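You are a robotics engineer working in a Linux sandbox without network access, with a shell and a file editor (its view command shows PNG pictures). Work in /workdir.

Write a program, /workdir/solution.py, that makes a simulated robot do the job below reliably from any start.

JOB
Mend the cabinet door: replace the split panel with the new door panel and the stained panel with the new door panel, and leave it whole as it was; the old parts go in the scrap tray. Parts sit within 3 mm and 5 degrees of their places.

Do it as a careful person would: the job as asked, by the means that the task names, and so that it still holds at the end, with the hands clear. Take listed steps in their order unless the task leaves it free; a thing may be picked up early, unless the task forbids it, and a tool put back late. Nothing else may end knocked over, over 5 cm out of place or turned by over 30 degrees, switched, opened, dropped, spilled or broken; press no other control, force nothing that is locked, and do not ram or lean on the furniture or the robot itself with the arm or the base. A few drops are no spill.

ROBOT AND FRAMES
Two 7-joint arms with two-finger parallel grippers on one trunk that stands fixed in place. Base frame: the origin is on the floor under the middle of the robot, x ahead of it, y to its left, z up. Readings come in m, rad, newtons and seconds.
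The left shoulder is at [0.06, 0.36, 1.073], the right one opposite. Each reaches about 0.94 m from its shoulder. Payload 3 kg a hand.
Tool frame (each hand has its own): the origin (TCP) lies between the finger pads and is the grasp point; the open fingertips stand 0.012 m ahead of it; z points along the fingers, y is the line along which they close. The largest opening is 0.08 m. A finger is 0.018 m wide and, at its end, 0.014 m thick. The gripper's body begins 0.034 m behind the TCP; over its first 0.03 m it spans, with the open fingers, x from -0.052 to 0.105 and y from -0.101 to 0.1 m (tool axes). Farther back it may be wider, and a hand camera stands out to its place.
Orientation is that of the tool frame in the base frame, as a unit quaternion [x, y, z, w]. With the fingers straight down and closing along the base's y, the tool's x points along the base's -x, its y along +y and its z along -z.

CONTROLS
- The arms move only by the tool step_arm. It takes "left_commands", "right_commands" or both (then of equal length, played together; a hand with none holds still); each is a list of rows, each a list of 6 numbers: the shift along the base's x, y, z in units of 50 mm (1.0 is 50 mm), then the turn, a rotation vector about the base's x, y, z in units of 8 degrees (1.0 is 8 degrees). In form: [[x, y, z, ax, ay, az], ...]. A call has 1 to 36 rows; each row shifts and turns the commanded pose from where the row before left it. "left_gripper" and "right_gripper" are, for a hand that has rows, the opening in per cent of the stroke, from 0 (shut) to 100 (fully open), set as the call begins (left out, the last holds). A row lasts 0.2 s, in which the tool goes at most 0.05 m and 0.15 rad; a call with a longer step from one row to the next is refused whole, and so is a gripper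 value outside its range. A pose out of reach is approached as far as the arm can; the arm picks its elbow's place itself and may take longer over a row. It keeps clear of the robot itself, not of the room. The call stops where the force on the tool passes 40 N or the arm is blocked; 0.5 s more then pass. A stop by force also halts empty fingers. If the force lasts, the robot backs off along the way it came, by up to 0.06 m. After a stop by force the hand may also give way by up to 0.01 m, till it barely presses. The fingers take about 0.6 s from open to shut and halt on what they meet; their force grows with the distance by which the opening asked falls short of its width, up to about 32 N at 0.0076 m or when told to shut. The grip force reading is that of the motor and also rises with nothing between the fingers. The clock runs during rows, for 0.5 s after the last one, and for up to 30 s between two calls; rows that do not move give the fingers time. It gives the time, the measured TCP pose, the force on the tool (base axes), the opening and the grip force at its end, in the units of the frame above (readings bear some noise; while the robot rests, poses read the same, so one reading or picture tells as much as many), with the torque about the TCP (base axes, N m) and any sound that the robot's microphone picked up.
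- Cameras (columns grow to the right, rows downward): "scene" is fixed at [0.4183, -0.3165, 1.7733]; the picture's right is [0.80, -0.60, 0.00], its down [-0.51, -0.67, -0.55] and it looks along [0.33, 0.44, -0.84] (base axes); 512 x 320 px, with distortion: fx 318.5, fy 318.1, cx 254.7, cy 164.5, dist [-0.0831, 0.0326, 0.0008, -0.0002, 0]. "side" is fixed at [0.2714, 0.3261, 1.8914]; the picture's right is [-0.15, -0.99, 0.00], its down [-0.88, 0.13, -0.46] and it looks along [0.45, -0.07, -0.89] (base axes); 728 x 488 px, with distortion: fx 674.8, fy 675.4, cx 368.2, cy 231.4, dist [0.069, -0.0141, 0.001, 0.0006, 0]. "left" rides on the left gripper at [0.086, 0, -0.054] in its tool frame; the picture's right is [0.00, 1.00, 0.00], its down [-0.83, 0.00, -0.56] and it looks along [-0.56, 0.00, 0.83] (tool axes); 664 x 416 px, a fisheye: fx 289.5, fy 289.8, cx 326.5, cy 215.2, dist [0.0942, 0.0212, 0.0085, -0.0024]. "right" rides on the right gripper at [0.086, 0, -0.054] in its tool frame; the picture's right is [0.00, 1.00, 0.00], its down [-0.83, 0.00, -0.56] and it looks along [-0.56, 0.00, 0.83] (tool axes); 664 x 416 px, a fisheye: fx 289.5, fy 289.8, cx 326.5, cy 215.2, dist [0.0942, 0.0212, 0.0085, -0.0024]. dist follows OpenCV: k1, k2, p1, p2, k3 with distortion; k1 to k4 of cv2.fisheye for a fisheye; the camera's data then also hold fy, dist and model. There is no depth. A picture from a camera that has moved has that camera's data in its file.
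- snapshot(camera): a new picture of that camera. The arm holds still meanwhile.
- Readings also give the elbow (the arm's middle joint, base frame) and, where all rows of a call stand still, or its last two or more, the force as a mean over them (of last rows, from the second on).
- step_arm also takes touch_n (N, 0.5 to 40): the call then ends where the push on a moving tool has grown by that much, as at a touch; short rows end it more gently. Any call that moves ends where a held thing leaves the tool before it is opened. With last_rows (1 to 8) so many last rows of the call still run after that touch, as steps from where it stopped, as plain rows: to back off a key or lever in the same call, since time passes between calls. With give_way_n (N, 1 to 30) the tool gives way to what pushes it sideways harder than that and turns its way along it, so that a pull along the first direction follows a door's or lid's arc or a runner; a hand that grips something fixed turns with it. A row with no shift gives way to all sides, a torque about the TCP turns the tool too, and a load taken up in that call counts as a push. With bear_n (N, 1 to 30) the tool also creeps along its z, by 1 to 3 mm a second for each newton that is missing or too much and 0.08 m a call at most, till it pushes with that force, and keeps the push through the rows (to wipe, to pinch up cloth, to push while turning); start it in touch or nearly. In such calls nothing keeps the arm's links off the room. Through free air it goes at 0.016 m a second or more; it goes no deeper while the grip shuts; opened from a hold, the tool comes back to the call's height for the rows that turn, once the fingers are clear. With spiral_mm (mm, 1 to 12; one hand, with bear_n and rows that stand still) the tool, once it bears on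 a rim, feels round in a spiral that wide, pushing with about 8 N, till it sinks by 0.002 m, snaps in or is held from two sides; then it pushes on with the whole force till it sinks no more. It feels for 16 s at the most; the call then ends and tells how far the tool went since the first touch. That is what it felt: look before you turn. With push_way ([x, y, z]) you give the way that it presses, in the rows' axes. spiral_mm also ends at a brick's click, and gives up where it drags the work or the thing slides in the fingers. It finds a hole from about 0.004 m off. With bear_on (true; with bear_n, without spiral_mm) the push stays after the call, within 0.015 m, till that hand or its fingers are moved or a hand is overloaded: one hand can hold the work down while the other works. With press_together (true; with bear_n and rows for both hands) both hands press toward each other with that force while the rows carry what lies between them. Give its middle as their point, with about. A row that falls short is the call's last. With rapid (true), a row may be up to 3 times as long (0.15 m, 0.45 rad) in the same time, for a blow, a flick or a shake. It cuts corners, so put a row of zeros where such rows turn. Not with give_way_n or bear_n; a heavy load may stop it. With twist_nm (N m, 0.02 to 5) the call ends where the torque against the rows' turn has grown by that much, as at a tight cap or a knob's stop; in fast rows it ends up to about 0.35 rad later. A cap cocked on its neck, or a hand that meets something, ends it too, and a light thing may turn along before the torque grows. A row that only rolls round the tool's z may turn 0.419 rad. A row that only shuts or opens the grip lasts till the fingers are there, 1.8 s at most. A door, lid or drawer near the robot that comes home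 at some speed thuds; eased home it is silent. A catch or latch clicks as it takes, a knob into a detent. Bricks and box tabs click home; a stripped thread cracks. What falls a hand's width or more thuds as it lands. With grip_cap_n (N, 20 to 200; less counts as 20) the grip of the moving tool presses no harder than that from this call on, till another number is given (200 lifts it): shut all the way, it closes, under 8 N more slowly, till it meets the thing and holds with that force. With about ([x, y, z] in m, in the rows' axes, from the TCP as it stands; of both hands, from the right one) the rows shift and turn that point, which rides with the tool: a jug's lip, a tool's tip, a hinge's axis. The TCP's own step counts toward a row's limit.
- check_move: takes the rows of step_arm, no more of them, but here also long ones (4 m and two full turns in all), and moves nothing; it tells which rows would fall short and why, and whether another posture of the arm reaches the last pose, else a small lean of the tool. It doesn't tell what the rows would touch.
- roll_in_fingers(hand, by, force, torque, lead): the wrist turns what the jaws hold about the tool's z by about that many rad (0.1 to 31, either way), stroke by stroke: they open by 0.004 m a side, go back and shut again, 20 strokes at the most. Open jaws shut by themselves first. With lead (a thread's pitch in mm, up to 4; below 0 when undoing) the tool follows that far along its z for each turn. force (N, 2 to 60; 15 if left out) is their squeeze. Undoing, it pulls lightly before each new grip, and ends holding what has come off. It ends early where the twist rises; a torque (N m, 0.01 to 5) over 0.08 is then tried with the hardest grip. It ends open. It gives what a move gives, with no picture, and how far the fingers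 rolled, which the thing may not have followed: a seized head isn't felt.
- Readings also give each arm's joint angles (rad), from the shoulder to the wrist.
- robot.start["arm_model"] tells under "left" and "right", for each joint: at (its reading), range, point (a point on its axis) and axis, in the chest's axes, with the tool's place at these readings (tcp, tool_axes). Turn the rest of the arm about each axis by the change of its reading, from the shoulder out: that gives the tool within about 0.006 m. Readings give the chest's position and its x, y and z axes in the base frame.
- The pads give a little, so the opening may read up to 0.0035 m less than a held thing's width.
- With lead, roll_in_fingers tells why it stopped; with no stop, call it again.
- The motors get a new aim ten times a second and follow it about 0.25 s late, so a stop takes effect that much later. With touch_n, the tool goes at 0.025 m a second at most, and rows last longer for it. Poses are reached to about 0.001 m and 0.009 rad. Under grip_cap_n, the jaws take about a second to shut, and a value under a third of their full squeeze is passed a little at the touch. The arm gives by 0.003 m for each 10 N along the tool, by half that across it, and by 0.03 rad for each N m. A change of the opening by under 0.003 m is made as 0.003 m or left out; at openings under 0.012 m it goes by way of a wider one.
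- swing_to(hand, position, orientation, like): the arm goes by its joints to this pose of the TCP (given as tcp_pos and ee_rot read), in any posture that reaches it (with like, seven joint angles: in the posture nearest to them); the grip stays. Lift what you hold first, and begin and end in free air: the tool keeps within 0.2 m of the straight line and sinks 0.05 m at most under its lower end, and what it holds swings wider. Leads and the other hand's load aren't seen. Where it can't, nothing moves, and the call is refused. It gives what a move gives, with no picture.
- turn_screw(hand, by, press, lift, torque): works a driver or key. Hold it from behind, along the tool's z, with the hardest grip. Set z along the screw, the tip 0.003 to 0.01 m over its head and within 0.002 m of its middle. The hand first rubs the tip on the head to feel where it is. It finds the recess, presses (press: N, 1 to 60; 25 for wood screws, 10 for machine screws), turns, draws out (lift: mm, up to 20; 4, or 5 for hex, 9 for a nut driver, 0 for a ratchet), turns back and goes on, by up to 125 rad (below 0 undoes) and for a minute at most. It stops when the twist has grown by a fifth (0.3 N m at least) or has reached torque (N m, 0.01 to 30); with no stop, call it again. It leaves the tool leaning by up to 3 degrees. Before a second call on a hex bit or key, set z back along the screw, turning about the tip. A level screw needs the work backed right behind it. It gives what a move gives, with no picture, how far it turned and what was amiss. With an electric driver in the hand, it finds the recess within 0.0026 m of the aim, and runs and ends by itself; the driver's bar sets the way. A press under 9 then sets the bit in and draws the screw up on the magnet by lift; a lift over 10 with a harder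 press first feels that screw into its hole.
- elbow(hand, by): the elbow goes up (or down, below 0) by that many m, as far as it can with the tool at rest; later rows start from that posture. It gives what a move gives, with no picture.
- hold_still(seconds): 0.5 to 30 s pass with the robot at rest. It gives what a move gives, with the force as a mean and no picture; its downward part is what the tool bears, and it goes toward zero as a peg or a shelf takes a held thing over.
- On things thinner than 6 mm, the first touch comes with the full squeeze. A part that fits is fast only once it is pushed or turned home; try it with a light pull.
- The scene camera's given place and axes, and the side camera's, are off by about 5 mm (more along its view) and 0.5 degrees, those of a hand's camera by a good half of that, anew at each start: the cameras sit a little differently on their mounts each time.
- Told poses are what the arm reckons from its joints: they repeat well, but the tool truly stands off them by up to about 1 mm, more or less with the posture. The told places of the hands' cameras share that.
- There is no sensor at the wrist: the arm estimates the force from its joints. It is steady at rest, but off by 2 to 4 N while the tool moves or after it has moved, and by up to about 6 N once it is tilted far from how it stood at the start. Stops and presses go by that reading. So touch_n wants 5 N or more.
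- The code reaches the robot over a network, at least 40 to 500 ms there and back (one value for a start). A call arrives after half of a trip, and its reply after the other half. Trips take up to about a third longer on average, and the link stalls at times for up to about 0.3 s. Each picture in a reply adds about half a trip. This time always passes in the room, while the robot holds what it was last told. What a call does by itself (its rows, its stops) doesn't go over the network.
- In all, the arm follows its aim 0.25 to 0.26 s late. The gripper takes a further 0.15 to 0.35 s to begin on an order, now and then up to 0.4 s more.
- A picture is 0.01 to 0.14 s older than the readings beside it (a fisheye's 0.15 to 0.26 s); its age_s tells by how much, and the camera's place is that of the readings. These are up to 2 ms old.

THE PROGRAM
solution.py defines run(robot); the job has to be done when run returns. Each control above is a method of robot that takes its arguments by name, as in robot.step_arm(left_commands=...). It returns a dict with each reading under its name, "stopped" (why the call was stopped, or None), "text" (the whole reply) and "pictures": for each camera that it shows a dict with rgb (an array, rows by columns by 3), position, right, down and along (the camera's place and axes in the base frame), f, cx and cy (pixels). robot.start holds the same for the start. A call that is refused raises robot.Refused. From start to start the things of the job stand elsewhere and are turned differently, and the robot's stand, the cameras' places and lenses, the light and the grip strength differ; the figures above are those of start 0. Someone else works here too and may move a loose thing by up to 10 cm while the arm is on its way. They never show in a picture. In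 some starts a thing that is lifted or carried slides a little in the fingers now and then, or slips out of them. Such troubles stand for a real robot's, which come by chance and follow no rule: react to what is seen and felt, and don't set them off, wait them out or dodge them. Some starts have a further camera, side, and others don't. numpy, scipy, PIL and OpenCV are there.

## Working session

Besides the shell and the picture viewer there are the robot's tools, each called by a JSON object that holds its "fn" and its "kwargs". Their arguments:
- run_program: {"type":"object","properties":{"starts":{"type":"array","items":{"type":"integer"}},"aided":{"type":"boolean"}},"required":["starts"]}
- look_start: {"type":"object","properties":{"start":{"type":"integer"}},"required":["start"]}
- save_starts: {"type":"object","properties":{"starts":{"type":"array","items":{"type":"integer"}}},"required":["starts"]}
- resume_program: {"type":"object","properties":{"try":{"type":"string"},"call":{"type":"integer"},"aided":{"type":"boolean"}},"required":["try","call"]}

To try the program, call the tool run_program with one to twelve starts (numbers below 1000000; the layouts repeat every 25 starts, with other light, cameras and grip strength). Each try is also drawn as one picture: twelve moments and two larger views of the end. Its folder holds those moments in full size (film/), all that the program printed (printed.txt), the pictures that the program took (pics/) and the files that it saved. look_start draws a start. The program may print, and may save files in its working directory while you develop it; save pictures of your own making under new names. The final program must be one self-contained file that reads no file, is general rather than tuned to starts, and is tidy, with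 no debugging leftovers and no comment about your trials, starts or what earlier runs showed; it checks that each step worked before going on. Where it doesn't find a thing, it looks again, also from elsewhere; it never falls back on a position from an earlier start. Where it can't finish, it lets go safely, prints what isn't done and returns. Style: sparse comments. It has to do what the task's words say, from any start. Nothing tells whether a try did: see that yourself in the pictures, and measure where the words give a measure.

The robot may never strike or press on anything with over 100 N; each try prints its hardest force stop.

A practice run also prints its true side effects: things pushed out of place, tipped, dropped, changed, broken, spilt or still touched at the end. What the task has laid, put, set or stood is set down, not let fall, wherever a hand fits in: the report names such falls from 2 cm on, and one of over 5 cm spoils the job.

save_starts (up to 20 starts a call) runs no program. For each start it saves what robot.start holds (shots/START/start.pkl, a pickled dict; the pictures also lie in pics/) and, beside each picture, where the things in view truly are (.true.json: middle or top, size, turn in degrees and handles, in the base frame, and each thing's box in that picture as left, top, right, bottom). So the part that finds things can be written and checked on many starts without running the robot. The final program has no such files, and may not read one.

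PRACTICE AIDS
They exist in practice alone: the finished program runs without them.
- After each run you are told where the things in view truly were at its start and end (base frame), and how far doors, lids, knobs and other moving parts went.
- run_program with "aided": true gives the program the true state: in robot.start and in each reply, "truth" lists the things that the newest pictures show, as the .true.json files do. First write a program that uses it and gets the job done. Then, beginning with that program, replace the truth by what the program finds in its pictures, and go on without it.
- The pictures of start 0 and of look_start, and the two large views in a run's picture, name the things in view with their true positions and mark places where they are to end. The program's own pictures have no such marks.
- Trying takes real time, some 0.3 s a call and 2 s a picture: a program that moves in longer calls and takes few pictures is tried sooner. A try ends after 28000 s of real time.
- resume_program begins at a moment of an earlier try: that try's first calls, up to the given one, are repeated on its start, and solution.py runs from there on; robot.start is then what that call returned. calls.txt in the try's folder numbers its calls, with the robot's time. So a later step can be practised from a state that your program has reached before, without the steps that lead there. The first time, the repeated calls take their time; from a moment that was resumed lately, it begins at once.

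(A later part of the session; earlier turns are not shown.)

```bash
cd /workdir && cat src/b_vision.py
```

```text
# ---------------------------------------------------------------- pictures

BENCH_RGB = np.array([105.0, 127.0, 102.0])


def above(value, limit, width):
    return np.clip(0.5 + (value - limit) / (2 * width), 0, 1)


def likeness(rgb, colour):
    """How much balanced pixels look like a material, from 0 to 1."""
    r, g, b = np.moveaxis(np.log(rgb + 4), -1, 0)
    rg, gb, light = r - g, g - b, rgb[..., 1] / BENCH_RGB[1]
    if colour == "bench":
        return above(-rg, 0.06, 0.04) * above(gb, 0.07, 0.04)
    if colour == "red":
        return above(rg, 0.37, 0.06) * above(gb + 0.4 * np.minimum(light, 1), 0.53, 0.06)
    if colour == "brown":
        return above(rg, 0.13, 0.06) * above(-gb, -0.40, 0.06) * above(rg - gb, -0.09, 0.05) * above(-light, -0.85, 0.1)
    if colour == "pale":
        return above(rg, -0.03, 0.04) * above(-rg - gb, -0.5, 0.06) * above(gb, 0.08, 0.05) * above(light, 0.5, 0.1)
    if colour == "tan":
        return above(rg + gb, 0.5, 0.06) * above(-rg, -0.39, 0.05) * above(gb - rg, 0.05, 0.05)
    if colour == "wood":
        return above(rg, -0.03, 0.04) * above(-rg, -0.39, 0.05) * above(gb, 0.08, 0.05) * above(light, 0.45, 0.1)
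    if colour == "tray":
        return above(rg, -0.07, 0.04) * above(-rg, -0.24, 0.05) * above(light, 0.6, 0.15)
    return above(-light, -0.62, 0.15) * above(-np.hypot(rg, gb), -0.2, 0.06)


class View:
    """A hand camera's picture, with both hands as they stood."""

    def __init__(self, picture, mount, gap, others):
        self.picture, self.mount, self.others = picture, mount, others
        self.told = shift(*picture["position"])
        self.told[:3, :3] = Rotation.from_matrix(
            np.column_stack([picture[k] for k in ("right", "down", "along")])).as_matrix()
        self.tool = self.told @ inv(CAMERA)
        self.hands = hand_things(self.tool, gap)
        raw = cv2.GaussianBlur(np.asarray(picture["rgb"], np.float32), (0, 0), 0.7)
        self.size = np.array(raw.shape[1::-1])
        bench = raw[likeness(raw, "bench") > 0.9]
        gain = BENCH_RGB / np.median(bench, axis=0) if len(bench) > 3000 else np.ones(3)
        self.rgb = raw * gain.astype(np.float32)
        self.maps = {}

    @property
    def pose(self):
        return self.told @ self.mount.pose

    def _radius(self, angle):
        return angle * np.polyval(np.r_[self.picture["dist"][::-1], 1], angle ** 2)

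    def pixels(self, local):
        c = self.picture
        r = np.hypot(local[..., 0], local[..., 1]) + 1e-12
        scale = self._radius(np.minimum(np.arctan2(r, local[..., 2]), 1.5)) / r
        return np.stack([c["cx"] + c["f"] * scale * local[..., 0], c["cy"] + c["fy"] * scale * local[..., 1]], -1)

    def project(self, points):
        return self.pixels(carry(inv(self.pose), points))

    def rays(self, pixels):
        c = self.picture
        xy = (pixels - [c["cx"], c["cy"]]) / [c["f"], c["fy"]]
        table = np.linspace(0, 1.5, 600)
        angle = np.interp(np.linalg.norm(xy, axis=-1), self._radius(table), table)[..., None]
        return np.concatenate([unit(xy) * np.sin(angle), np.cos(angle)], -1) @ self.pose[:3, :3].T

    def covers(self, pixels, margin=0):
        c = self.picture
        return (((pixels > margin) & (pixels < self.size - 1 - margin)).all(-1)
                & (np.linalg.norm(pixels - [c["cx"], c["cy"]], axis=-1) < 1.15 * c["f"]))

    def sample(self, pixels):
        return cv2.remap(self.rgb, pixels.astype(np.float32), None, cv2.INTER_LINEAR, borderMode=cv2.BORDER_REPLICATE)

    def map(self, colour):
        if colour not in self.maps:
            self.maps[colour] = likeness(self.rgb, colour)
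        return self.maps[colour]

    def unexplained(self, things):
        """For every third pixel, whether it is free of the hands and the given things."""
        w, h = self.size
        pixels = lattice(np.arange(1, h + 2, 3), np.arange(1, w + 2, 3))[:, ::-1]
        ranges = cast(self.pose[:3, 3], self.rays(pixels), self.hands + self.others + things)[0]
        return cv2.erode(np.isinf(ranges).reshape(len(range(1, h + 2, 3)), -1).astype(np.uint8), np.ones((3, 3))) > 0

    def outline(self, thing, scene):
        """Points of a thing's visible outline, in its own axes, with their outward normals in the picture."""
        edges = np.concatenate([s.edges for s in thing.solids])
        eye = carry(inv(thing.pose), self.pose[:3, 3])
        facing = np.einsum("nkj,nj->nk", edges[:, 2:], eye - edges[:, 0]) > 0
        edges = edges[facing[:, 0] != facing[:, 1]]
        at, ahead, out = (self.project(carry(thing.pose, edges[:, 0] + d))
                          for d in (0, 1e-4 * edges[:, 1], 1e-4 * (edges[:, 2] + edges[:, 3])))
        normals = unit(ahead - at)[:, ::-1] * [1, -1]
        normals *= np.sign(np.sum(normals * (out - at), 1))[:, None]
        keep = self.covers(at, 4)
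        points, at, normals = edges[keep, 0], at[keep], normals[keep]
        things = [t for t in self.hands + self.others + scene if t is not thing] + [thing]
        rays = self.rays(np.r_[at - 1.5 * normals, at + 2 * normals, at + 0.3 * normals])
        ranges, colours = (a.reshape(3, -1) for a in cast(self.pose[:3, 3], rays, things))
        own, reach = thing.solids[0].colour, np.linalg.norm(points - eye, axis=1)
        keep = (colours[0] == own) & (colours[1:] != own).all(0) & (ranges[1:] > reach - 0.003).all(0)
        return points[keep], normals[keep]

    def borders(self, pixels, normals, colour, reach):
        """Where, along each normal, the colour ends; and whether such a place was found."""
        steps = np.arange(-reach - 2.5, reach + 2.6, 0.5)
        line = pixels[:, None] + steps[:, None] * normals[:, None]
        aside = 1.2 * normals[:, None, ::-1] * [1, -1]
        rgb = (self.sample(line - aside) + self.sample(line) + self.sample(line + aside)) / 3
        own = likeness(rgb, colour)
        slope = np.linalg.norm(rgb[:, 2:] - rgb[:, :-2], axis=-1)
        before, peak, after = slope[:, 3:-5], slope[:, 4:-4], slope[:, 5:-3]
        change = np.maximum(own[:, 2:-8], own[:, :-10]) - np.minimum(own[:, 8:-2], own[:, 10:])
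        merit = np.minimum(peak / 15, 1) * change * (peak >= before) * (peak > after) * (peak > 3)
        best = (merit * np.exp(-0.7 * (steps[5:-5] / reach) ** 2)).argmax(1)
        a, b, c, merit = (m[np.arange(len(best)), best] for m in (before, peak, after, merit))
        return steps[5:-5][best] + 0.25 * np.clip((a - c) / (a - 2 * b + c - 1e-9), -1, 1), merit > 0.15


def fit(pairs, free, scene, reaches=(8, 5, 3, 2, 2)):
    """Move the free things (and camera mounts) till the outlines match the pictures.

    pairs lists (view, thing); free gives each movable a spread (mm and degrees, own axes).
    Returns, for each pair, how many outline points matched and how many were in view.
    """
    movers = list(free)
    first = [m.pose for m in movers]
    spread = np.concatenate([np.array(free[m]) * np.repeat([0.001, np.pi / 180], 3) for m in movers])
    x = np.zeros(len(spread))

    def place(x):
        for mover, pose, six in zip(movers, first, (x * spread).reshape(-1, 6)):
            mover.pose = pose @ nudge(six)

    for reach in reaches:
        marks, tally = [], []
        for view, thing in pairs:
            points, normals = view.outline(thing, scene)
            if len(points):
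                at = view.project(carry(thing.pose, points))
                offsets, found = view.borders(at, normals, thing.solids[0].colour, reach)
                marks.append((view, thing, points[found], normals[found], (np.sum(at * normals, 1) + offsets)[found]))
            tally.append((np.sum(found & (abs(offsets) < 1.2)) if len(points) else 0, len(points)))
        if not marks:
            break

        def misses(x):
            place(x)
            return np.concatenate([np.sum(v.project(carry(t.pose, p)) * n, 1) - goal for v, t, p, n, goal in marks])

        miss = misses(x)
        slopes = np.column_stack([(misses(x + d) - miss) / 0.01 if s else 0 * miss
                                  for d, s in zip(0.01 * np.eye(len(x)), spread)])
        step = np.zeros(len(x))
        for scale in (reach, reach / 2, reach / 3, reach / 4):
            weighted = slopes.T / (1 + ((miss + slopes @ step) / scale) ** 2) ** 2 / 2
            step = -np.linalg.solve(weighted @ slopes + np.eye(len(x)), weighted @ miss + x)
        x = x + step
        place(x)
    return np.array(tally)


def agreement(views, masks, pattern, places):
    """How well the pictures bear a pattern out at each place (x, y, z, heading), from -1 to 1.

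    A pattern lists (points, colour, sign): the points should, or should not, show that colour.
    """
    cos, sin = np.cos(np.radians(places[:, 3:])), np.sin(np.radians(places[:, 3:]))
    scores = []
    for points, colour, sign in pattern:
        x, y, z = points.T
        world = np.stack([cos * x - sin * y, sin * x + cos * y, 0 * cos + z], -1) + places[:, None, :3]
        total, count = 0, 0.15 * len(points)
        for view, mask in zip(views, masks):
            pixels = view.project(world)
            u, v = np.moveaxis(np.clip(pixels.round(), 0, view.size - 1).astype(int), -1, 0)
            seen = view.covers(pixels) & mask[v // 3, u // 3]
            total = total + (seen * (2 * view.map(colour)[v, u] - 1)).sum(1)
            count = count + seen.sum(1)
        scores.append(sign * total / count)
    return (np.mean(scores, 0) + np.min(scores, 0)) / 2


def search(views, scene, pattern, spots, headings, step, count=3):
    """The best few distinct poses for a pattern, starting from spots that lie step apart."""
    masks = [v.unexplained(scene) for v in views]
    turning = np.ptp(headings) / max(len(headings) - 1, 1)
    steps = np.array([step, step, step * (np.ptp(spots[:, 2]) > 0), turning])
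    points, colour, _ = pattern[0]
    core = points[np.argsort(np.linalg.norm(points[:, :2], axis=1))[:5]]
    spots = spots[agreement(views, masks, [(core, colour, 1)], np.c_[spots, 0 * spots[:, 0]]) > -0.6]
    if not len(spots):
        return []
    places = np.c_[np.repeat(spots, len(headings), 0), np.tile(headings, len(spots))]
    scores = np.concatenate([agreement(views, masks, pattern, part)
                             for part in np.array_split(places, len(places) // 2000 + 1)])
    around = np.unique(lattice(*[(-1, 0, 1)] * 4) * steps, axis=0)
    found = []
    for _ in range(count + 5):
        place = places[scores.argmax()]
        scores[(abs(places - place) <= 1.5 * steps + 1e-6).all(1)] = -2
        for scale in (1, 0.6, 0.6, 0.3, 0.3, 0.15):
            trial = agreement(views, masks, pattern, place + scale * around)
            place = place + scale * around[trial > trial.max() - 1e-3].mean(0)
        found.append((trial.max(), place))
    distinct = []
    for score, place in sorted(found, key=lambda f: -f[0]):
        if score > 0.3 and all((abs(place - other) > steps + 1e-6).any() for other in distinct):
            distinct.append(place)
    return [shift(*place[:3]) @ turn("z", place[3]) for place in distinct[:count]]


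def mesh(x, y, z):
    return lattice(*[np.linspace(*span) if isinstance(span, tuple) else span for span in (x, y, z)])


def ring(x, y, z, count=9):
    along = np.linspace(-1, 1, count)
    return np.r_[lattice((-x, x), along * y, z), lattice(along * x, (-y, y), z)]


DOOR_PATTERN = [
    (np.r_[mesh(0, (-0.165, 0.165, 12), [-0.068, 0.069]), mesh(0, [-0.159, -0.05, 0.05, 0.159], (-0.04, 0.04, 4))], "red", 1),
    (mesh(0, np.add.outer([-PITCH, 0, PITCH], [-0.02, 0.02]).ravel(), (-0.025, 0.025, 3)), "red", -1),
    (np.r_[mesh(0, [-0.2, 0.2], (-0.06, 0.08, 6)), mesh(0.02, (-0.17, 0.17, 10), 0.108)], "red", -1)]
TRAY_PATTERN = [(np.r_[mesh((-0.06, 0.06, 3), (-0.075, 0.075, 3), 0.01), ring(0.082, 0.1, 0.028, 6)], "tray", 1),
                (ring(0.112, 0.13, 0.02), "bench", 1)]
STAND_PATTERN = [(mesh([-0.047, -0.012, 0.012, 0.047], (-0.047, 0.047, 5), [0.01, 0.042]), "wood", 1),
                 (np.r_[ring(0.075, 0.075, 0.01), ring(0.1, 0.1, 0.01, 5)], "bench", 1)]
PEG_PATTERN = [(np.r_[mesh((-0.015, -0.003, 3), (-0.004, 0.004, 3), 0), mesh((0.004, 0.017, 5), 0, 0)], "brown", 1),
               (np.r_[mesh((-0.016, 0.02, 6), [-0.013, 0.013], 0), mesh((0.012, 0.02, 3), [-0.008, 0.008], 0),
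                      mesh([-0.029, 0.028], (-0.005, 0.005, 3), 0)], "brown", -1)]
RAIL_PATTERN = [(mesh(0, (-0.172, 0.172, 21), [-0.01, 0.014]), "red", 1),
                (np.r_[mesh([-0.04, 0.04], (-0.17, 0.17, 8), 0), mesh((-0.004, 0.004, 3), [-0.205, -0.195, 0.195, 0.205], 0.015)], "red", -1)]
# For each kind of thing: its pattern, the headings and the step to search by, and its height over the bench.
SEARCHES = [(TRAY, TRAY_PATTERN, np.arange(-90, 90, 10), 0.015, 0),
            (STAND, STAND_PATTERN, np.arange(-45, 45, 10), 0.015, 0),
            (PEG, PEG_PATTERN, np.arange(-180, 180, 20), 0.004, PEG_REST),
            (RAIL, RAIL_PATTERN, np.arange(-90, 90, 4), 0.012, 0.021)]


def marking(view, panel):
    """The share of a panel's face that is darker than the wood beside it."""
    face = mesh(-0.006, (-0.028, 0.028, 57), (-0.036, 0.036, 73))
    light = view.sample(view.project(carry(panel.pose, face)).reshape(57, 73, 2)).sum(-1)
    beside = np.minimum(np.maximum.accumulate(light), np.maximum.accumulate(light[::-1])[::-1])
    return np.mean(light < 0.85 * beside)
```

```bash
cd /workdir && cat src/c_arm.py src/dbg.py src/d_scene.py
```

```text
# ---------------------------------------------------------------- arms

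class Arm:
    def __init__(self, cell, name):
        self.cell, self.name = cell, name
        self.update()
        self.aim = self.pose
        self.mount = Thing([], np.eye(4))
        self.shoulder = np.array([0.06, 0.36 if name == "left" else -0.36, 1.073])

    def update(self):
        position, quaternion, gap, force = (np.array(self.cell.reply[f"{self.name}_{key}"], float)
                                            for key in ("tcp_pos", "ee_rot", "finger_gap", "contact_force"))
        self.pose, self.gap, self.force = shift(*position), float(gap), force
        self.pose[:3, :3] = Rotation.from_quat(quaternion).as_matrix()

    def posture(self, tool):
        """How far the wrist is from the shoulder, and the last joint's angle, at a tool pose."""
        x, y, z = carry(inv(tool), self.shoulder)
        return np.hypot(np.hypot(x, y) - 0.088, z + 0.207), (np.degrees(np.arctan2(y, x)) + 225) % 360 - 225

    def reaches(self, tool, stretch=0.7):
        distance, angle = self.posture(tool)
        return distance < stretch and -195 < angle < 108

    def route(self, start, goals):
        """The poses from start on, with long turns split so that the wrist keeps off its stop."""
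        poses = [start]
        for goal in goals:
            swing = self.posture(goal)[1] - self.posture(poses[-1])[1]
            if abs(swing) > 120:
                poses.append(blend(poses[-1] @ turn("z", -swing / 2), goal @ turn("z", swing / 2), 0.5))
            poses.append(goal)
        return poses

    def rows(self, start, goal, pace):
        way = goal[:3, 3] - start[:3, 3]
        spin = Rotation.from_matrix(goal[:3, :3] @ start[:3, :3].T).as_rotvec()
        need = max(np.linalg.norm(way) / pace, np.linalg.norm(spin) / 0.13, 1e-6)
        shares = np.ones(int(np.ceil(need - 1e-9)))
        if pace > 0.01 and need > 1.5:
            shares = np.r_[0.4, np.ones(int(np.ceil(need - 0.6))), 0.4]
        return np.outer(shares / shares.sum(), np.r_[way / 0.05, np.degrees(spin) / 8])

    def move(self, *goals, pace=0.04, opening=None, wait=0, **options):
        """Go through the goals at pace m a row. True if nothing stopped the arm."""
        poses = self.route(self.aim, goals)
        rows = np.concatenate([self.rows(a, b, pace) for a, b in zip(poses, poses[1:])] + [np.zeros((wait, 6))])
        if opening is not None:
            options[f"{self.name}_gripper"] = float(np.clip(opening / 0.08 * 100, 0, 100))
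        for part in np.array_split(rows, (len(rows) + 35) // 36):
            reply = self.cell.call("step_arm", **{f"{self.name}_commands": part.tolist()}, **options)
            self.update()
            if reply["stopped"]:
                self.aim = self.pose
                return False
        self.aim = poses[-1]
        return True

    def travel(self, *goals, **options):
        """A move through free air. True if it arrived."""
        for _ in range(3):
            if not self.move(*goals, wait=1, **options):
                return False
            distance, angle = apart(self.pose, self.aim)
            if np.linalg.norm(self.force) > 12:
                return False
            if distance < 0.0015 and angle < 0.6:
                self.aim = blend(self.aim, self.pose, 0.5)
                return True
            self.aim, goals = self.pose, goals[-1:]
        return distance < 0.004 and angle < 2

    def heard(self, sound):
        return any(sound in line for line in self.cell.reply["text"].splitlines() if line.startswith("heard"))

    def grip(self, opening):
        self.move(opening=opening, wait=4)
        return self.gap

    def look(self):
        picture = self.cell.call("snapshot", camera=self.name)["pictures"][self.name]
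        other = self.cell.right if self is self.cell.left else self.cell.left
        view = View(picture, self.mount, self.gap, hand_things(other.pose, other.gap))
        self.pose = view.tool
        return view


class Cell:
    def __init__(self, robot):
        self.robot, self.reply = robot, robot.start
        self.left, self.right = Arm(self, "left"), Arm(self, "right")

    def call(self, control, **arguments):
        try:
            self.reply = {**self.reply, **getattr(self.robot, control)(**arguments)}
        except self.robot.Refused as refusal:
            raise Trouble(f"the robot refused a call ({refusal})")
        return self.reply


# ---- development only
import pickle as _pk, sys as _sys, os as _os
_LOG = []
def note(*a):
    with open('log.txt', 'a') as f: print(*a, file=f)

_call = Cell.call
def _dbg_call(self, control, **a):
    r = _call(self, control, **a)
    fr = _sys._getframe(1); names = []
    while fr and len(names) < 6:
        n = fr.f_code.co_name
        if n not in ('call', 'run', '<listcomp>'): names.append('%s:%d' % (n, fr.f_lineno) if len(names) else n)
        if n == 'run': break
        fr = fr.f_back
    e = dict(r); e['where'] = names; e['control'] = control; e['args'] = a
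    e['mounts'] = (self.left.mount.pose.copy(), self.right.mount.pose.copy())
    with open('log.pkl', 'ab') as f: _pk.dump(e, f)
    _LOG.append(1)
    if control != 'snapshot':
        h = 'right' if 'right_commands' in a or a.get('hand') == 'right' else 'left'
        extra = [l[:110] for l in r['text'].split('\n') if not l.startswith(('left', 'right', 'chest', 'clock', 'stops so'))]
        note('#%d %.0fs' % (len(_LOG), r['clock']), '<'.join(names[1:4]), h[0], r[h + '_tcp_pos'], 'F', r[h + '_contact_force'], 'g', r[h + '_finger_gap'], *extra)
    return r
Cell.call = _dbg_call
np.set_printoptions(suppress=True, linewidth=200)
def mm(T):
    s = six_of(T); return np.r_[s[:3] * 1000, np.degrees(s[3:])].round(1)


# ---------------------------------------------------------------- the bench as seen

ALONG = turn("z", -90) @ DOWN
PARK = shift(0.36, -0.26, 1.12) @ turn("z", 20) @ turn("y", -20) @ DOWN
MOUNT_SPREAD = (3, 3, 4, 0.4, 0.4, 0.4)


def share(tally):
    matched, seen = np.sum(tally, 0)
    return matched / (seen + 10)


class Scene:
    """What stands on the bench, kept up to date from pictures, and the moves among it."""

    def __init__(self, robot):
        cell = Cell(robot)
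        self.arm, self.eye = cell.left, cell.right
        self.door = np.eye(4)
        self.frame = Thing(FRAME, np.eye(4))
        self.rail = Thing(RAIL, RAIL_SEAT, self.frame)
        self.pegs = [Thing(PEG, seat, self.frame) for seat in PEG_SEATS]
        self.panels = [Thing(PANEL, seat, self.frame) for seat in PANEL_SEATS]
        self.things = [self.frame, Thing(JIG, np.eye(4), self.frame), self.rail, *self.pegs, *self.panels]
        self.tray, self.stand = Thing(TRAY, np.eye(4)), Thing(STAND, np.eye(4))
        self.spares = [Thing(PANEL, seat, self.stand) for seat in STAND_SEATS]
        self.held = None

    @property
    def bench(self):
        return level(self.door) @ shift(z=TABLE_Z)

    # Moving

    def room_at(self, tool, gap, load=None, ignore=()):
        """The gap between the scene and the hand at a pose; load is a thing with its pose in the hand."""
        movers = hand_things(tool, gap) + ([Thing(load[0].solids, tool @ load[1])] if load else [])
        return room(movers, [t for t in self.things if t not in ignore and not (load and t is load[0])])

    def go(self, goal, opening=None):
        """Take the hand and its load to a goal, by the lowest way that is clear."""
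        arm, start = self.arm, self.arm.aim
        gap, load = max(arm.gap, opening or 0), self.held and (self.held, self.held.local)
        need = min(0.015, *(self.room_at(T, gap, load) - 0.002 for T in (start, goal)))
        heights = np.arange(max(start[2, 3], goal[2, 3]), 1.2, 0.02)
        for path in [[goal]] + [[raised(start, z - start[2, 3]), raised(goal, z - goal[2, 3]), goal] for z in heights]:
            poses = arm.route(start, path)
            if all(self.room_at(blend(a, b, k), gap, load) >= need for a, b in zip(poses, poses[1:])
                   for k in np.linspace(0, 1, int(np.dot(apart(a, b), (70, 0.15))) + 2)[1:]):
                break
        arrived = arm.travel(*path, opening=opening)
        if not arrived:
            arm.move(raised(arm.aim, 0.03), pace=0.01)
        self.check_grip()
        if not arrived:
            raise Miss("the arm did not get where it was sent")

    def check_grip(self):
        if self.held and self.arm.gap < 0.004:
            self.held.rest_on(None)
            self.held = None
            raise Miss("a part slipped out of the fingers")

    # Seeing

    def door_pairs(self, views):
        return [(v, t) for v in views for t in [self.frame] + [self.rail] * (self.rail.base is self.frame)]

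    def look(self):
        """A picture from the working hand, with the door's pose refreshed from it."""
        view = self.arm.look()
        self.frame.pose = self.door
        fit(self.door_pairs([view]), {self.frame: (0.8, 0.8, 0.4, 0, 0.1, 0.1)}, self.things, (4, 3, 2))
        return view

    def find_door(self):
        spots = mesh((0.55, 0.91, 25), (-0.1, 0.65, 51), (0.78, 0.9, 9))
        for x, y, yaw in (0.55, 0.3, 0), (0.45, 0.15, 0), (0.45, 0.45, 0), (0.5, 0.3, -25):
            if self.arm.travel(shift(x, y, 1.08) @ turn("z", yaw) @ DOWN, opening=0.08):
                view = self.arm.look()
                for self.frame.pose in search([view], [], DOOR_PATTERN, spots, np.arange(-30, 31, 10), 0.015):
                    tally = fit(self.door_pairs([view]), {self.frame: (15, 15, 15, 0, 0, 3)}, self.things, (16, 12, 8, 5, 3, 2))
                    if share(tally) > 0.55:
                        return view
        raise Trouble("the door was not found")

    def calibrate(self):
        """Fit the door and the cameras' mounts to views from several sides."""
        arm, eye = self.arm, self.eye
        eye.travel(PARK)
        views = [self.find_door()]
        for place in (shift(-0.12, 0, 0.16) @ turn("y", -30) @ DOWN, shift(-0.05, -0.08, 0.17) @ turn("z", 70) @ DOWN,
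                      shift(0, 0, 0.17) @ ALONG, shift(-0.05, 0.08, 0.17) @ turn("z", -70) @ DOWN, None):
            pairs = self.door_pairs(views) + [(views[0], finger) for finger in views[0].hands[:2]]
            tally = fit(pairs, {self.frame: (8, 8, 8, 0, 0, 2), arm.mount: MOUNT_SPREAD}, self.things, (14, 10, 6, 4, 3, 2))
            self.door = self.frame.pose
            if place is not None:
                self.go(self.door @ place)
                views.append(arm.look())
        if share(tally) < 0.6:
            raise Trouble("the door does not look as it should")
        views.append(eye.look())
        fit([(views[-1], t) for t in [self.frame, self.rail] + views[-1].hands[:2]], {eye.mount: MOUNT_SPREAD},
            self.things, (16, 12, 8, 5, 3, 2))
        return views

    def riders(self, thing):
        return [thing] + [t for t in self.spares if t.base is thing]

    def match(self, thing, views, reaches=(12, 8, 5, 3, 2, 2)):
        """Fit a thing on the bench from where it is thought to be; how much of its outline bears that out."""
        tally = fit([(v, t) for v in views for t in self.riders(thing)], {thing: (8, 8, 0.5, 0, 0, 6)},
                    self.things + self.riders(thing), reaches)
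        return share(tally)

    def locate(self, thing, views, fresh=False):
        """Find a thing that stands on the bench in the views. False leaves its pose as it was."""
        before = thing.pose
        if not fresh and self.match(thing, views) > 0.65:
            return True
        pattern, headings, step, rest = next(how for solids, *how in SEARCHES if solids is thing.solids)
        spots = lattice(np.arange(0.52, 1, step), np.arange(-0.35, 0.85, step), self.bench[2, 3] + rest)
        others = [t for t in self.things if t not in self.riders(thing)]
        found = []
        for pose in search(views, others, pattern, spots, headings, step):
            for thing.pose in [pose] + [pose @ turn("z", 90)] * (thing is self.stand):
                found.append((self.match(thing, views), thing.pose))
        score, pose = max(found, key=lambda f: f[0], default=(0, None))
        note('locate', thing.solids[0].colour, [(round(f[0], 2), f[1][:2, 3].round(3)) for f in found])
        thing.pose = pose if score > 0.55 else before
        return score > 0.55

    def hunt(self, thing):
        """Look over the whole bench for a thing, from one place after another."""
        places = [self.bench @ shift(x, y, 0.33) @ turn("z", yaw) @ DOWN for x, y, yaw in (
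            (-0.1, 0.28, 0), (-0.1, 0, 0), (-0.1, -0.28, 0), (0.03, 0.1, -90), (0.03, -0.15, -90), (0.03, 0.33, -90))]
        for place in sorted(places, key=lambda T: np.linalg.norm(T[:2, 3] - thing.pose[:2, 3])):
            self.go(place)
            if self.locate(thing, [self.look()], fresh=True):
                return
        raise Trouble("a part is nowhere to be seen")

    def approach(self, thing, hover, opening=None):
        """Go to hover(), which depends on the thing's pose, till a picture from there confirms that pose."""
        for _ in range(5):
            before = thing.pose
            self.go(hover(), opening)
            view = self.look()
            if not self.locate(thing, [view]):
                self.hunt(thing)
            elif apart(before, thing.pose)[0] < 0.008 and abs(np.sin(np.radians(apart(before, thing.pose)[1]))) < 0.15:
                return view
        raise Trouble("a part does not stay where it was seen")

    def survey(self):
        views = self.calibrate()
        self.go(self.bench @ shift(-0.05, 0.29, 0.29) @ DOWN)
        above_stand = self.look()
        for thing, seen_in, side in (self.stand, [views[0], above_stand], 0.3), (self.tray, [views[0], views[3], views[-1]], -0.35):
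            thing.pose = self.bench @ shift(y=side)
            if not self.locate(thing, seen_in, fresh=True):
                self.hunt(thing)
            self.things += self.riders(thing)
        return views[1]

    def gauge(self, views):
        """Measure how the held part sits in the fingers; how well the last view bears that out."""
        part, start, tool = self.held, self.held.pose, self.arm.pose
        if part.solids is PEG:
            spread, guesses = (3, 0.4, 3, 0, 6, 0.7), lattice(0, (0, 0.003), (0, -12, 12))
        else:
            spread, guesses = (0.3, 6, 6, 5, 0.4, 0.4), lattice((0, -0.014, 0.014, -0.028, 0.028), (0, 0.01, 0.02), (0, -8, 8, -20, 20, -35, 35))
        found = []
        for aside, out, tip in sorted(guesses, key=lambda g: np.dot(abs(g), (1, 0.5, 0.001))):
            part.pose = tool @ shift(aside, 0, out) @ turn("y", tip) @ inv(tool) @ start
            tally = fit([(v, part) for v in views], {part: spread}, self.things, (7, 5, 3, 2, 2))
            found.append((share(tally[-1:]), part.pose))
            if max(f[0] for f in found) > 0.75 - 0.002 * len(found):
                break
        score, part.pose = max(found, key=lambda f: f[0])
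        note('gauge', round(score, 2), len(found), mm(inv(start) @ part.pose))
        return score

    def inspect(self):
        """Measure the held part against the door, with the other hand's camera in front."""
        height = self.held.pose[2, 3] - self.door[2, 3] + 0.115
        self.eye.travel(level(self.door) @ shift(-0.18, -0.12, height) @ turn("z", 25) @ turn("y", -35) @ DOWN)
        views = [self.look(), self.eye.look()]
        self.eye.travel(PARK)
        tally = fit([(views[1], t) for t in [self.frame] + views[1].hands[:2]], {self.eye.mount: (1.5, 1.5, 1.5, 0.3, 0.3, 0.3)}, self.things)
        note('eye', tally.tolist(), mm(self.eye.mount.pose))
        if self.gauge(views) < 0.4:
            raise Miss("the held part cannot be made out")
```

```bash
cd /workdir && cat src/e_job.py
```

```text
# ---------------------------------------------------------------- the job

PEG_GRIP = shift(-0.0125, 0, 0.003) @ DOWN
RAIL_GRIP = shift(z=0.002) @ ALONG
FINGERTIP = 0.0135
LEAN = 30
SWAY = (0.0012, 0, 0), (0, 0.0012, 0)


def panel_grip(offset=0.0, tilt=0.0, flip=0):
    return turn("z", flip) @ shift(0, offset, PANEL_HALF[2] - 0.018) @ turn("x", tilt) @ ALONG


class Job(Scene):
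    def persist(self, step, *arguments):
        """Carry a step out, from wherever an earlier attempt left things."""
        for attempt in range(5):
            try:
                return step(*arguments, attempt)
            except Miss as miss:
                note('MISS', step.__name__, miss)
                last = miss
        raise Trouble(last)

    # Handling

    def aside(self, attempt):
        """A different small offset for each attempt at a narrow fit."""
        return shift(*0.0012 * np.array([(0, 0), (0.6, -1), (-0.6, 1), (-1, -0.6), (1, 0.6)][attempt % 5]))

    def grasp(self, thing, grip, width):
        arm, above = self.arm, self.arm.aim
        opening, tool = arm.gap, thing.pose @ grip
        arm.travel(tool @ shift(z=-0.03), pace=0.01)
        if arm.move(tool, pace=0.004, touch_n=9) and abs(arm.grip(0) - width) < 0.003:
            thing.base, thing.local, self.held = arm, inv(grip), thing
            return
        arm.grip(opening)
        arm.travel(above, pace=0.01)
        raise Miss("the fingers missed the part")

    def shove(self, *goals, **options):
        """Move the held part through some poses. True if nothing stopped it."""
        done = self.arm.move(*[goal @ inv(self.held.local) for goal in goals], **options)
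        self.check_grip()
        return done

    def bring(self, goal):
        self.go(goal @ inv(self.held.local))

    def let_go(self, base=None, spare=0.02):
        part = self.held
        part.rest_on(base)
        self.held = None
        self.arm.grip(self.arm.gap + spare)
        self.arm.travel(self.arm.aim @ shift(z=-0.045), pace=0.01)

    def set_down(self, places, margin):
        """Put the held part on the first of the places that is free."""
        part, arm = self.held, self.arm
        for place in places:
            if self.room_at(place @ inv(part.local), arm.gap + 0.02, (part, part.local)) < margin:
                continue
            self.bring(raised(place, 0.025))
            self.gauge([self.look()])
            tool = place @ inv(part.local)
            tool = raised(tool, max(0, self.bench[2, 3] + FINGERTIP - tool[2, 3]))
            arm.move(tool, pace=0.002, touch_n=7)
            self.check_grip()
            self.let_go()
            part.pose = place
            return
        raise Trouble("there is no free place on the bench")

    # Opening the door

    def draw_peg(self, peg, attempt):
        seat = PEG_SEATS[self.pegs.index(peg)]
        if peg.base is self.frame:
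            self.go(raised(peg.pose @ PEG_GRIP, 0.045), opening=0.036)
            fit([(self.look(), peg)], {peg: (3, 0, 0, 0, 0, 0)}, self.things)
            note('peg in door', mm(inv(seat) @ peg.local))
            self.grasp(peg, PEG_GRIP, 0.0145)
            self.shove(self.door @ seat @ shift(-0.032), pace=0.003)
        if self.held is peg:
            self.set_down([self.bench @ shift(-0.08, np.sign(seat[1, 3]) * y, PEG_REST) for y in (0.12, 0.08, 0.16, 0.05)], 0.004)

    def lift_rail(self, attempt):
        rail = self.rail
        if rail.base is self.frame:
            self.go(raised(rail.pose @ RAIL_GRIP, 0.05), opening=0.044)
            self.look()
            self.grasp(rail, RAIL_GRIP, 0.021)
            self.shove(raised(self.door @ RAIL_SEAT, 0.055), pace=0.005)
        if self.held is rail:
            self.set_down([self.bench @ shift(-0.123, y, 0.021) for y in (0, -0.03, 0.03, -0.06, 0.06, -0.09, 0.09)], 0.005)

    def clear_of_door(self, seat):
        """The pose of a panel just above the members that guide it into its seat."""
        return self.frame.pose @ seat @ shift(z=0.165 if seat[1, 3] else 0.13)

    def scrap_places(self):
        """Where a panel's foot can go in the tray, the best place first."""
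        tray = self.tray.pose @ turn("z", 180 * (self.tray.pose[0, 0] < 0))
        taken = np.array([carry(inv(tray), p.pose[:3, 3])[1] for p in self.panels if p.base is self.tray])
        for y in sorted((0.047, 0, -0.047, 0.024, -0.024), key=lambda y: np.maximum(0, 0.09 - abs(y - taken)).sum()):
            for x in 0.066, 0.058:
                yield tray @ shift(x, y, TRAY_FLOOR + 0.012 * any(abs(y - taken) < 0.085))

    def lay_down_path(self, foot, low):
        """Tool poses: with the panel leaning on its foot, then as the open lower finger lets it sink."""
        local = self.held.local @ turn("z", 180 * (self.held.local[0, 1] < 0))
        path = [foot @ shift(z=0.002) @ turn("y", -LEAN) @ shift(z=PANEL_HALF[2]) @ inv(local)]
        start = inv(foot) @ path[0]
        ledge = carry(start, [0, 0.04 * np.sign(-start[0, 1]), PAD_Z[0]])
        radius, first = np.hypot(ledge[0], ledge[2]), np.arctan2(-ledge[0], ledge[2])
        for angle in np.linspace(first, np.arccos(low / radius), 4)[1:]:
            path.append(foot @ shift(-radius * np.sin(angle) - ledge[0], 0, radius * np.cos(angle) - ledge[2]) @ start)
        pivot = foot @ shift(-radius * np.sin(angle), 0, radius * np.cos(angle))
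        return path + [pivot @ shift(-0.018, 0, 0.002) @ turn("y", 7) @ inv(pivot) @ path[-1]]

    def scrap_plan(self):
        for low, foot in product((0.029, 0.033, 0.04, 0.05), list(self.scrap_places())):
            path = self.lay_down_path(foot, low)
            if (all(self.arm.reaches(T) for T in path + [raised(path[0], 0.08)])
                    and all(self.room_at(T, 0.08, ignore=self.panels) > 0.002 for T in path)):
                note('locate scrap', low, mm(inv(self.tray.pose) @ foot))
                return foot, path
        raise Trouble("the scrap tray is out of reach")

    def scrap(self, index, attempt):
        arm, panel, seat = self.arm, self.panels[index], PANEL_SEATS[index]
        if panel.base is self.frame:
            grips = [panel_grip(offset, 0, flip) for flip in (0, 180) for offset in (0, 0.019, -0.019)]
            grip = next(g for g in grips if self.room_at(panel.pose @ g, 0.034, ignore=[panel]) > 0.0015)
            self.go(raised(panel.pose @ grip, 0.07), opening=0.034)
            self.look()
            self.grasp(panel, grip, 0.012)
            self.shove(self.clear_of_door(seat), pace=0.008)
        if self.held is panel:
            self.inspect()
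            self.approach(self.tray, lambda: raised(self.scrap_plan()[1][0], 0.08))
            foot, path = self.scrap_plan()
            arm.move(raised(path[0], 0.012), pace=0.01, touch_n=8)
            arm.move(path[0], pace=0.002, touch_n=6)
            self.check_grip()
            panel.rest_on(self.tray)
            self.held = None
            for opening in 0.03, 0.055, 0.08:
                arm.move(opening=opening, wait=1)
            arm.move(*path[1:], pace=0.004, touch_n=10, wait=2)
            panel.pose = foot @ shift(-PANEL_HALF[2], 0, PANEL_HALF[0]) @ turn("y", -90)
            arm.travel(raised(arm.aim, 0.09), pace=0.02)
            view = self.look()

    # Closing it

    def spare_plan(self, seat):
        """A new panel and a grip on it that suit both the stand and the seat."""
        spares = sorted((p for p in self.spares if p.base is self.stand), key=lambda p: p.pose[0, 3])
        for stretch, panel, tilt, offset in product((0.69, 0.705), spares, (12, 0, 20, -10), (0, -0.012, 0.012)):
            grip = panel_grip(offset, tilt, 180 * (panel.pose[0, 0] < 0))
            tool, seated = panel.pose @ grip, self.door @ seat @ panel_grip(offset, tilt)
            if (all(self.arm.reaches(raised(tool, z), stretch) for z in (0, 0.06))
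                    and min(self.room_at(T, 0.034, ignore=[panel]) for T in (tool, seated)) > 0.0015):
                return panel, grip
        raise Trouble("no new panel is within reach")

    def line_up(self, seat, height):
        """Bring the held part over its seat and measure it there. Gives its pose when seated."""
        facing = turn("z", 180 * (self.held.pose[0, 0] < 0))
        self.bring(raised(self.door @ seat, height) @ facing)
        self.inspect()
        return self.frame.pose @ seat @ facing

    def settle(self, seat, goal, height):
        """Let go of the held part if it is down in its seat; otherwise take it out again."""
        part = self.held
        short = part.pose[2, 3] - goal[2, 3]
        note('feed short', round(short * 1000, 1))
        if short > 0.002:
            self.shove(raised(part.pose, height - short), pace=0.005)
            raise Miss("the part caught on its way in")
        self.let_go(self.frame)
        part.local = seat

    def fit_panel(self, index, attempt):
        seat = PANEL_SEATS[index]
        if not self.held:
            def hover():
                panel, grip = self.spare_plan(seat)
                return panel.pose @ grip @ shift(z=-0.05)

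            view = self.approach(self.stand, hover, 0.034)
            panel, grip = self.spare_plan(seat)
            tally = fit([(view, panel)], {panel: (0.7, 5, 0.5, 0, 0.7, 0.7)}, self.things)
            note('spare', tally.tolist(), mm(panel.local), mm(grip))
            self.grasp(panel, grip, 0.012)
            self.shove(raised(panel.pose, 0.052), pace=0.008)
        entries = [0.145] * bool(seat[1, 3]) + [0.109]
        goal = self.line_up(seat, entries[0] + 0.022)
        aim, path = self.aside(attempt) @ goal, []
        for height in entries:
            path += [raised(aim, height + 0.003)] + wiggle(raised(aim, height + 0.003), raised(aim, height - 0.005), *SWAY)
        self.arm.travel(raised(aim, entries[0] + 0.008) @ inv(self.held.local), pace=0.01)
        self.shove(*path, raised(aim, -0.0015), pace=0.003, touch_n=9)
        self.settle(seat, goal, entries[0] + 0.008)

    def fit_rail(self, attempt):
        rail = self.rail
        if not self.held:
            def grip():
                return turn("z", 180 * (rail.pose[0, 0] < 0)) @ RAIL_GRIP

            self.approach(rail, lambda: raised(rail.pose @ grip(), 0.1), 0.044)
            self.grasp(rail, grip(), 0.021)
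            self.shove(raised(rail.pose, 0.03), pace=0.008)
        goal = self.line_up(RAIL_SEAT, 0.065)
        aim = shift(self.aside(attempt)[0, 3]) @ self.frame.pose @ RAIL_SEAT
        facing = inv(self.frame.pose @ RAIL_SEAT) @ goal

        def pose(y, height, tilt):
            return aim @ shift(0, y, height) @ turn("x", tilt) @ facing

        # One end goes in first and is drawn against its stile, which lines the other end up.
        self.arm.travel(pose(0.003, 0.059, 3) @ inv(rail.local), pace=0.01)
        if self.shove(*wiggle(pose(0.003, 0.055, 3), pose(0.003, 0.046, 3), *SWAY), pose(0.003, 0.042, 3), pace=0.002, touch_n=9):
            self.shove(pose(-0.0018, 0.042, 3), pace=0.0006, touch_n=6)
            y = carry(inv(aim), rail.pose[:3, 3])[1] - 0.0005
            note('rail y', round(y * 1000, 1))
            self.shove(*wiggle(pose(y, 0.042, 3), pose(y, 0.035, 0), SWAY[0], (0, 0, 0)), pose(y + 0.0005, -0.0015, 0), pace=0.002, touch_n=12)
        self.gauge([self.look()])
        self.settle(RAIL_SEAT, goal, 0.06)

    def fit_peg(self, peg, attempt):
        arm, seat = self.arm, PEG_SEATS[self.pegs.index(peg)]
        if not self.held:
            grip = raised(PEG_GRIP, FINGERTIP - PEG_REST - PEG_GRIP[2, 3])
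            self.approach(peg, lambda: raised(peg.pose @ grip, 0.05), 0.036)
            self.grasp(peg, grip, 0.0148)
            self.shove(raised(peg.pose, 0.02), pace=0.008)
        self.bring(self.door @ seat @ shift(-0.036))
        self.gauge([self.look()])
        hole = self.frame.pose @ seat
        def depth():
            return carry(inv(hole), peg.pose[:3, 3])[0]

        arm.travel(hole @ shift(-0.025) @ inv(peg.local), pace=0.006)
        self.shove(*wiggle(hole @ shift(-0.022), hole @ shift(-0.011), SWAY[1], (0, 0, 0.0012)), hole @ shift(-0.008), pace=0.002, touch_n=9)
        for _ in range(2):
            if depth() < -0.0105:
                arm.move(wait=2, bear_n=9, spiral_mm=3, push_way=hole[:3, 0].tolist())
        note('peg depth', round(depth() * 1000, 1))
        if depth() < -0.0115:
            self.shove(shift(*(-0.032 - depth()) * hole[:3, 0]) @ peg.pose, pace=0.004)
            raise Miss("the peg does not enter its hole")
        self.shove(shift(*(0.007 - depth()) * hole[:3, 0]) @ peg.pose, pace=0.0015, touch_n=28)
        note('snap', arm.heard("snap"))
        self.shove(shift(*-0.0015 * hole[:3, 0]) @ peg.pose, pace=0.003)
        self.let_go(self.frame)
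        peg.local = seat
        fit([(self.look(), peg)], {peg: (3, 0, 0, 0, 0, 0)}, self.things)
        note('peg home', mm(inv(seat) @ peg.local))

    def mend(self):
        front = self.survey()
        marks = [marking(front, panel) for panel in self.panels]
        sound, split, stained = np.argsort(marks)
        note('marks', marks, 'door', mm(self.door), 'mounts', mm(self.arm.mount.pose), mm(self.eye.mount.pose))
        for peg in self.pegs:
            self.persist(self.draw_peg, peg)
        self.persist(self.lift_rail)
        for index in split, stained:
            self.persist(self.scrap, index)
            self.persist(self.fit_panel, index)
        self.persist(self.fit_rail)
        for peg in self.pegs:
            self.persist(self.fit_peg, peg)
        self.go(self.door @ shift(-0.14, 0, 0.17) @ turn("y", -30) @ DOWN, opening=0.08)
        self.look()


def run(robot):
    job = Job(robot)
    try:
        job.mend()
    except Trouble as trouble:
        print(f"Not done: {trouble}.")
```

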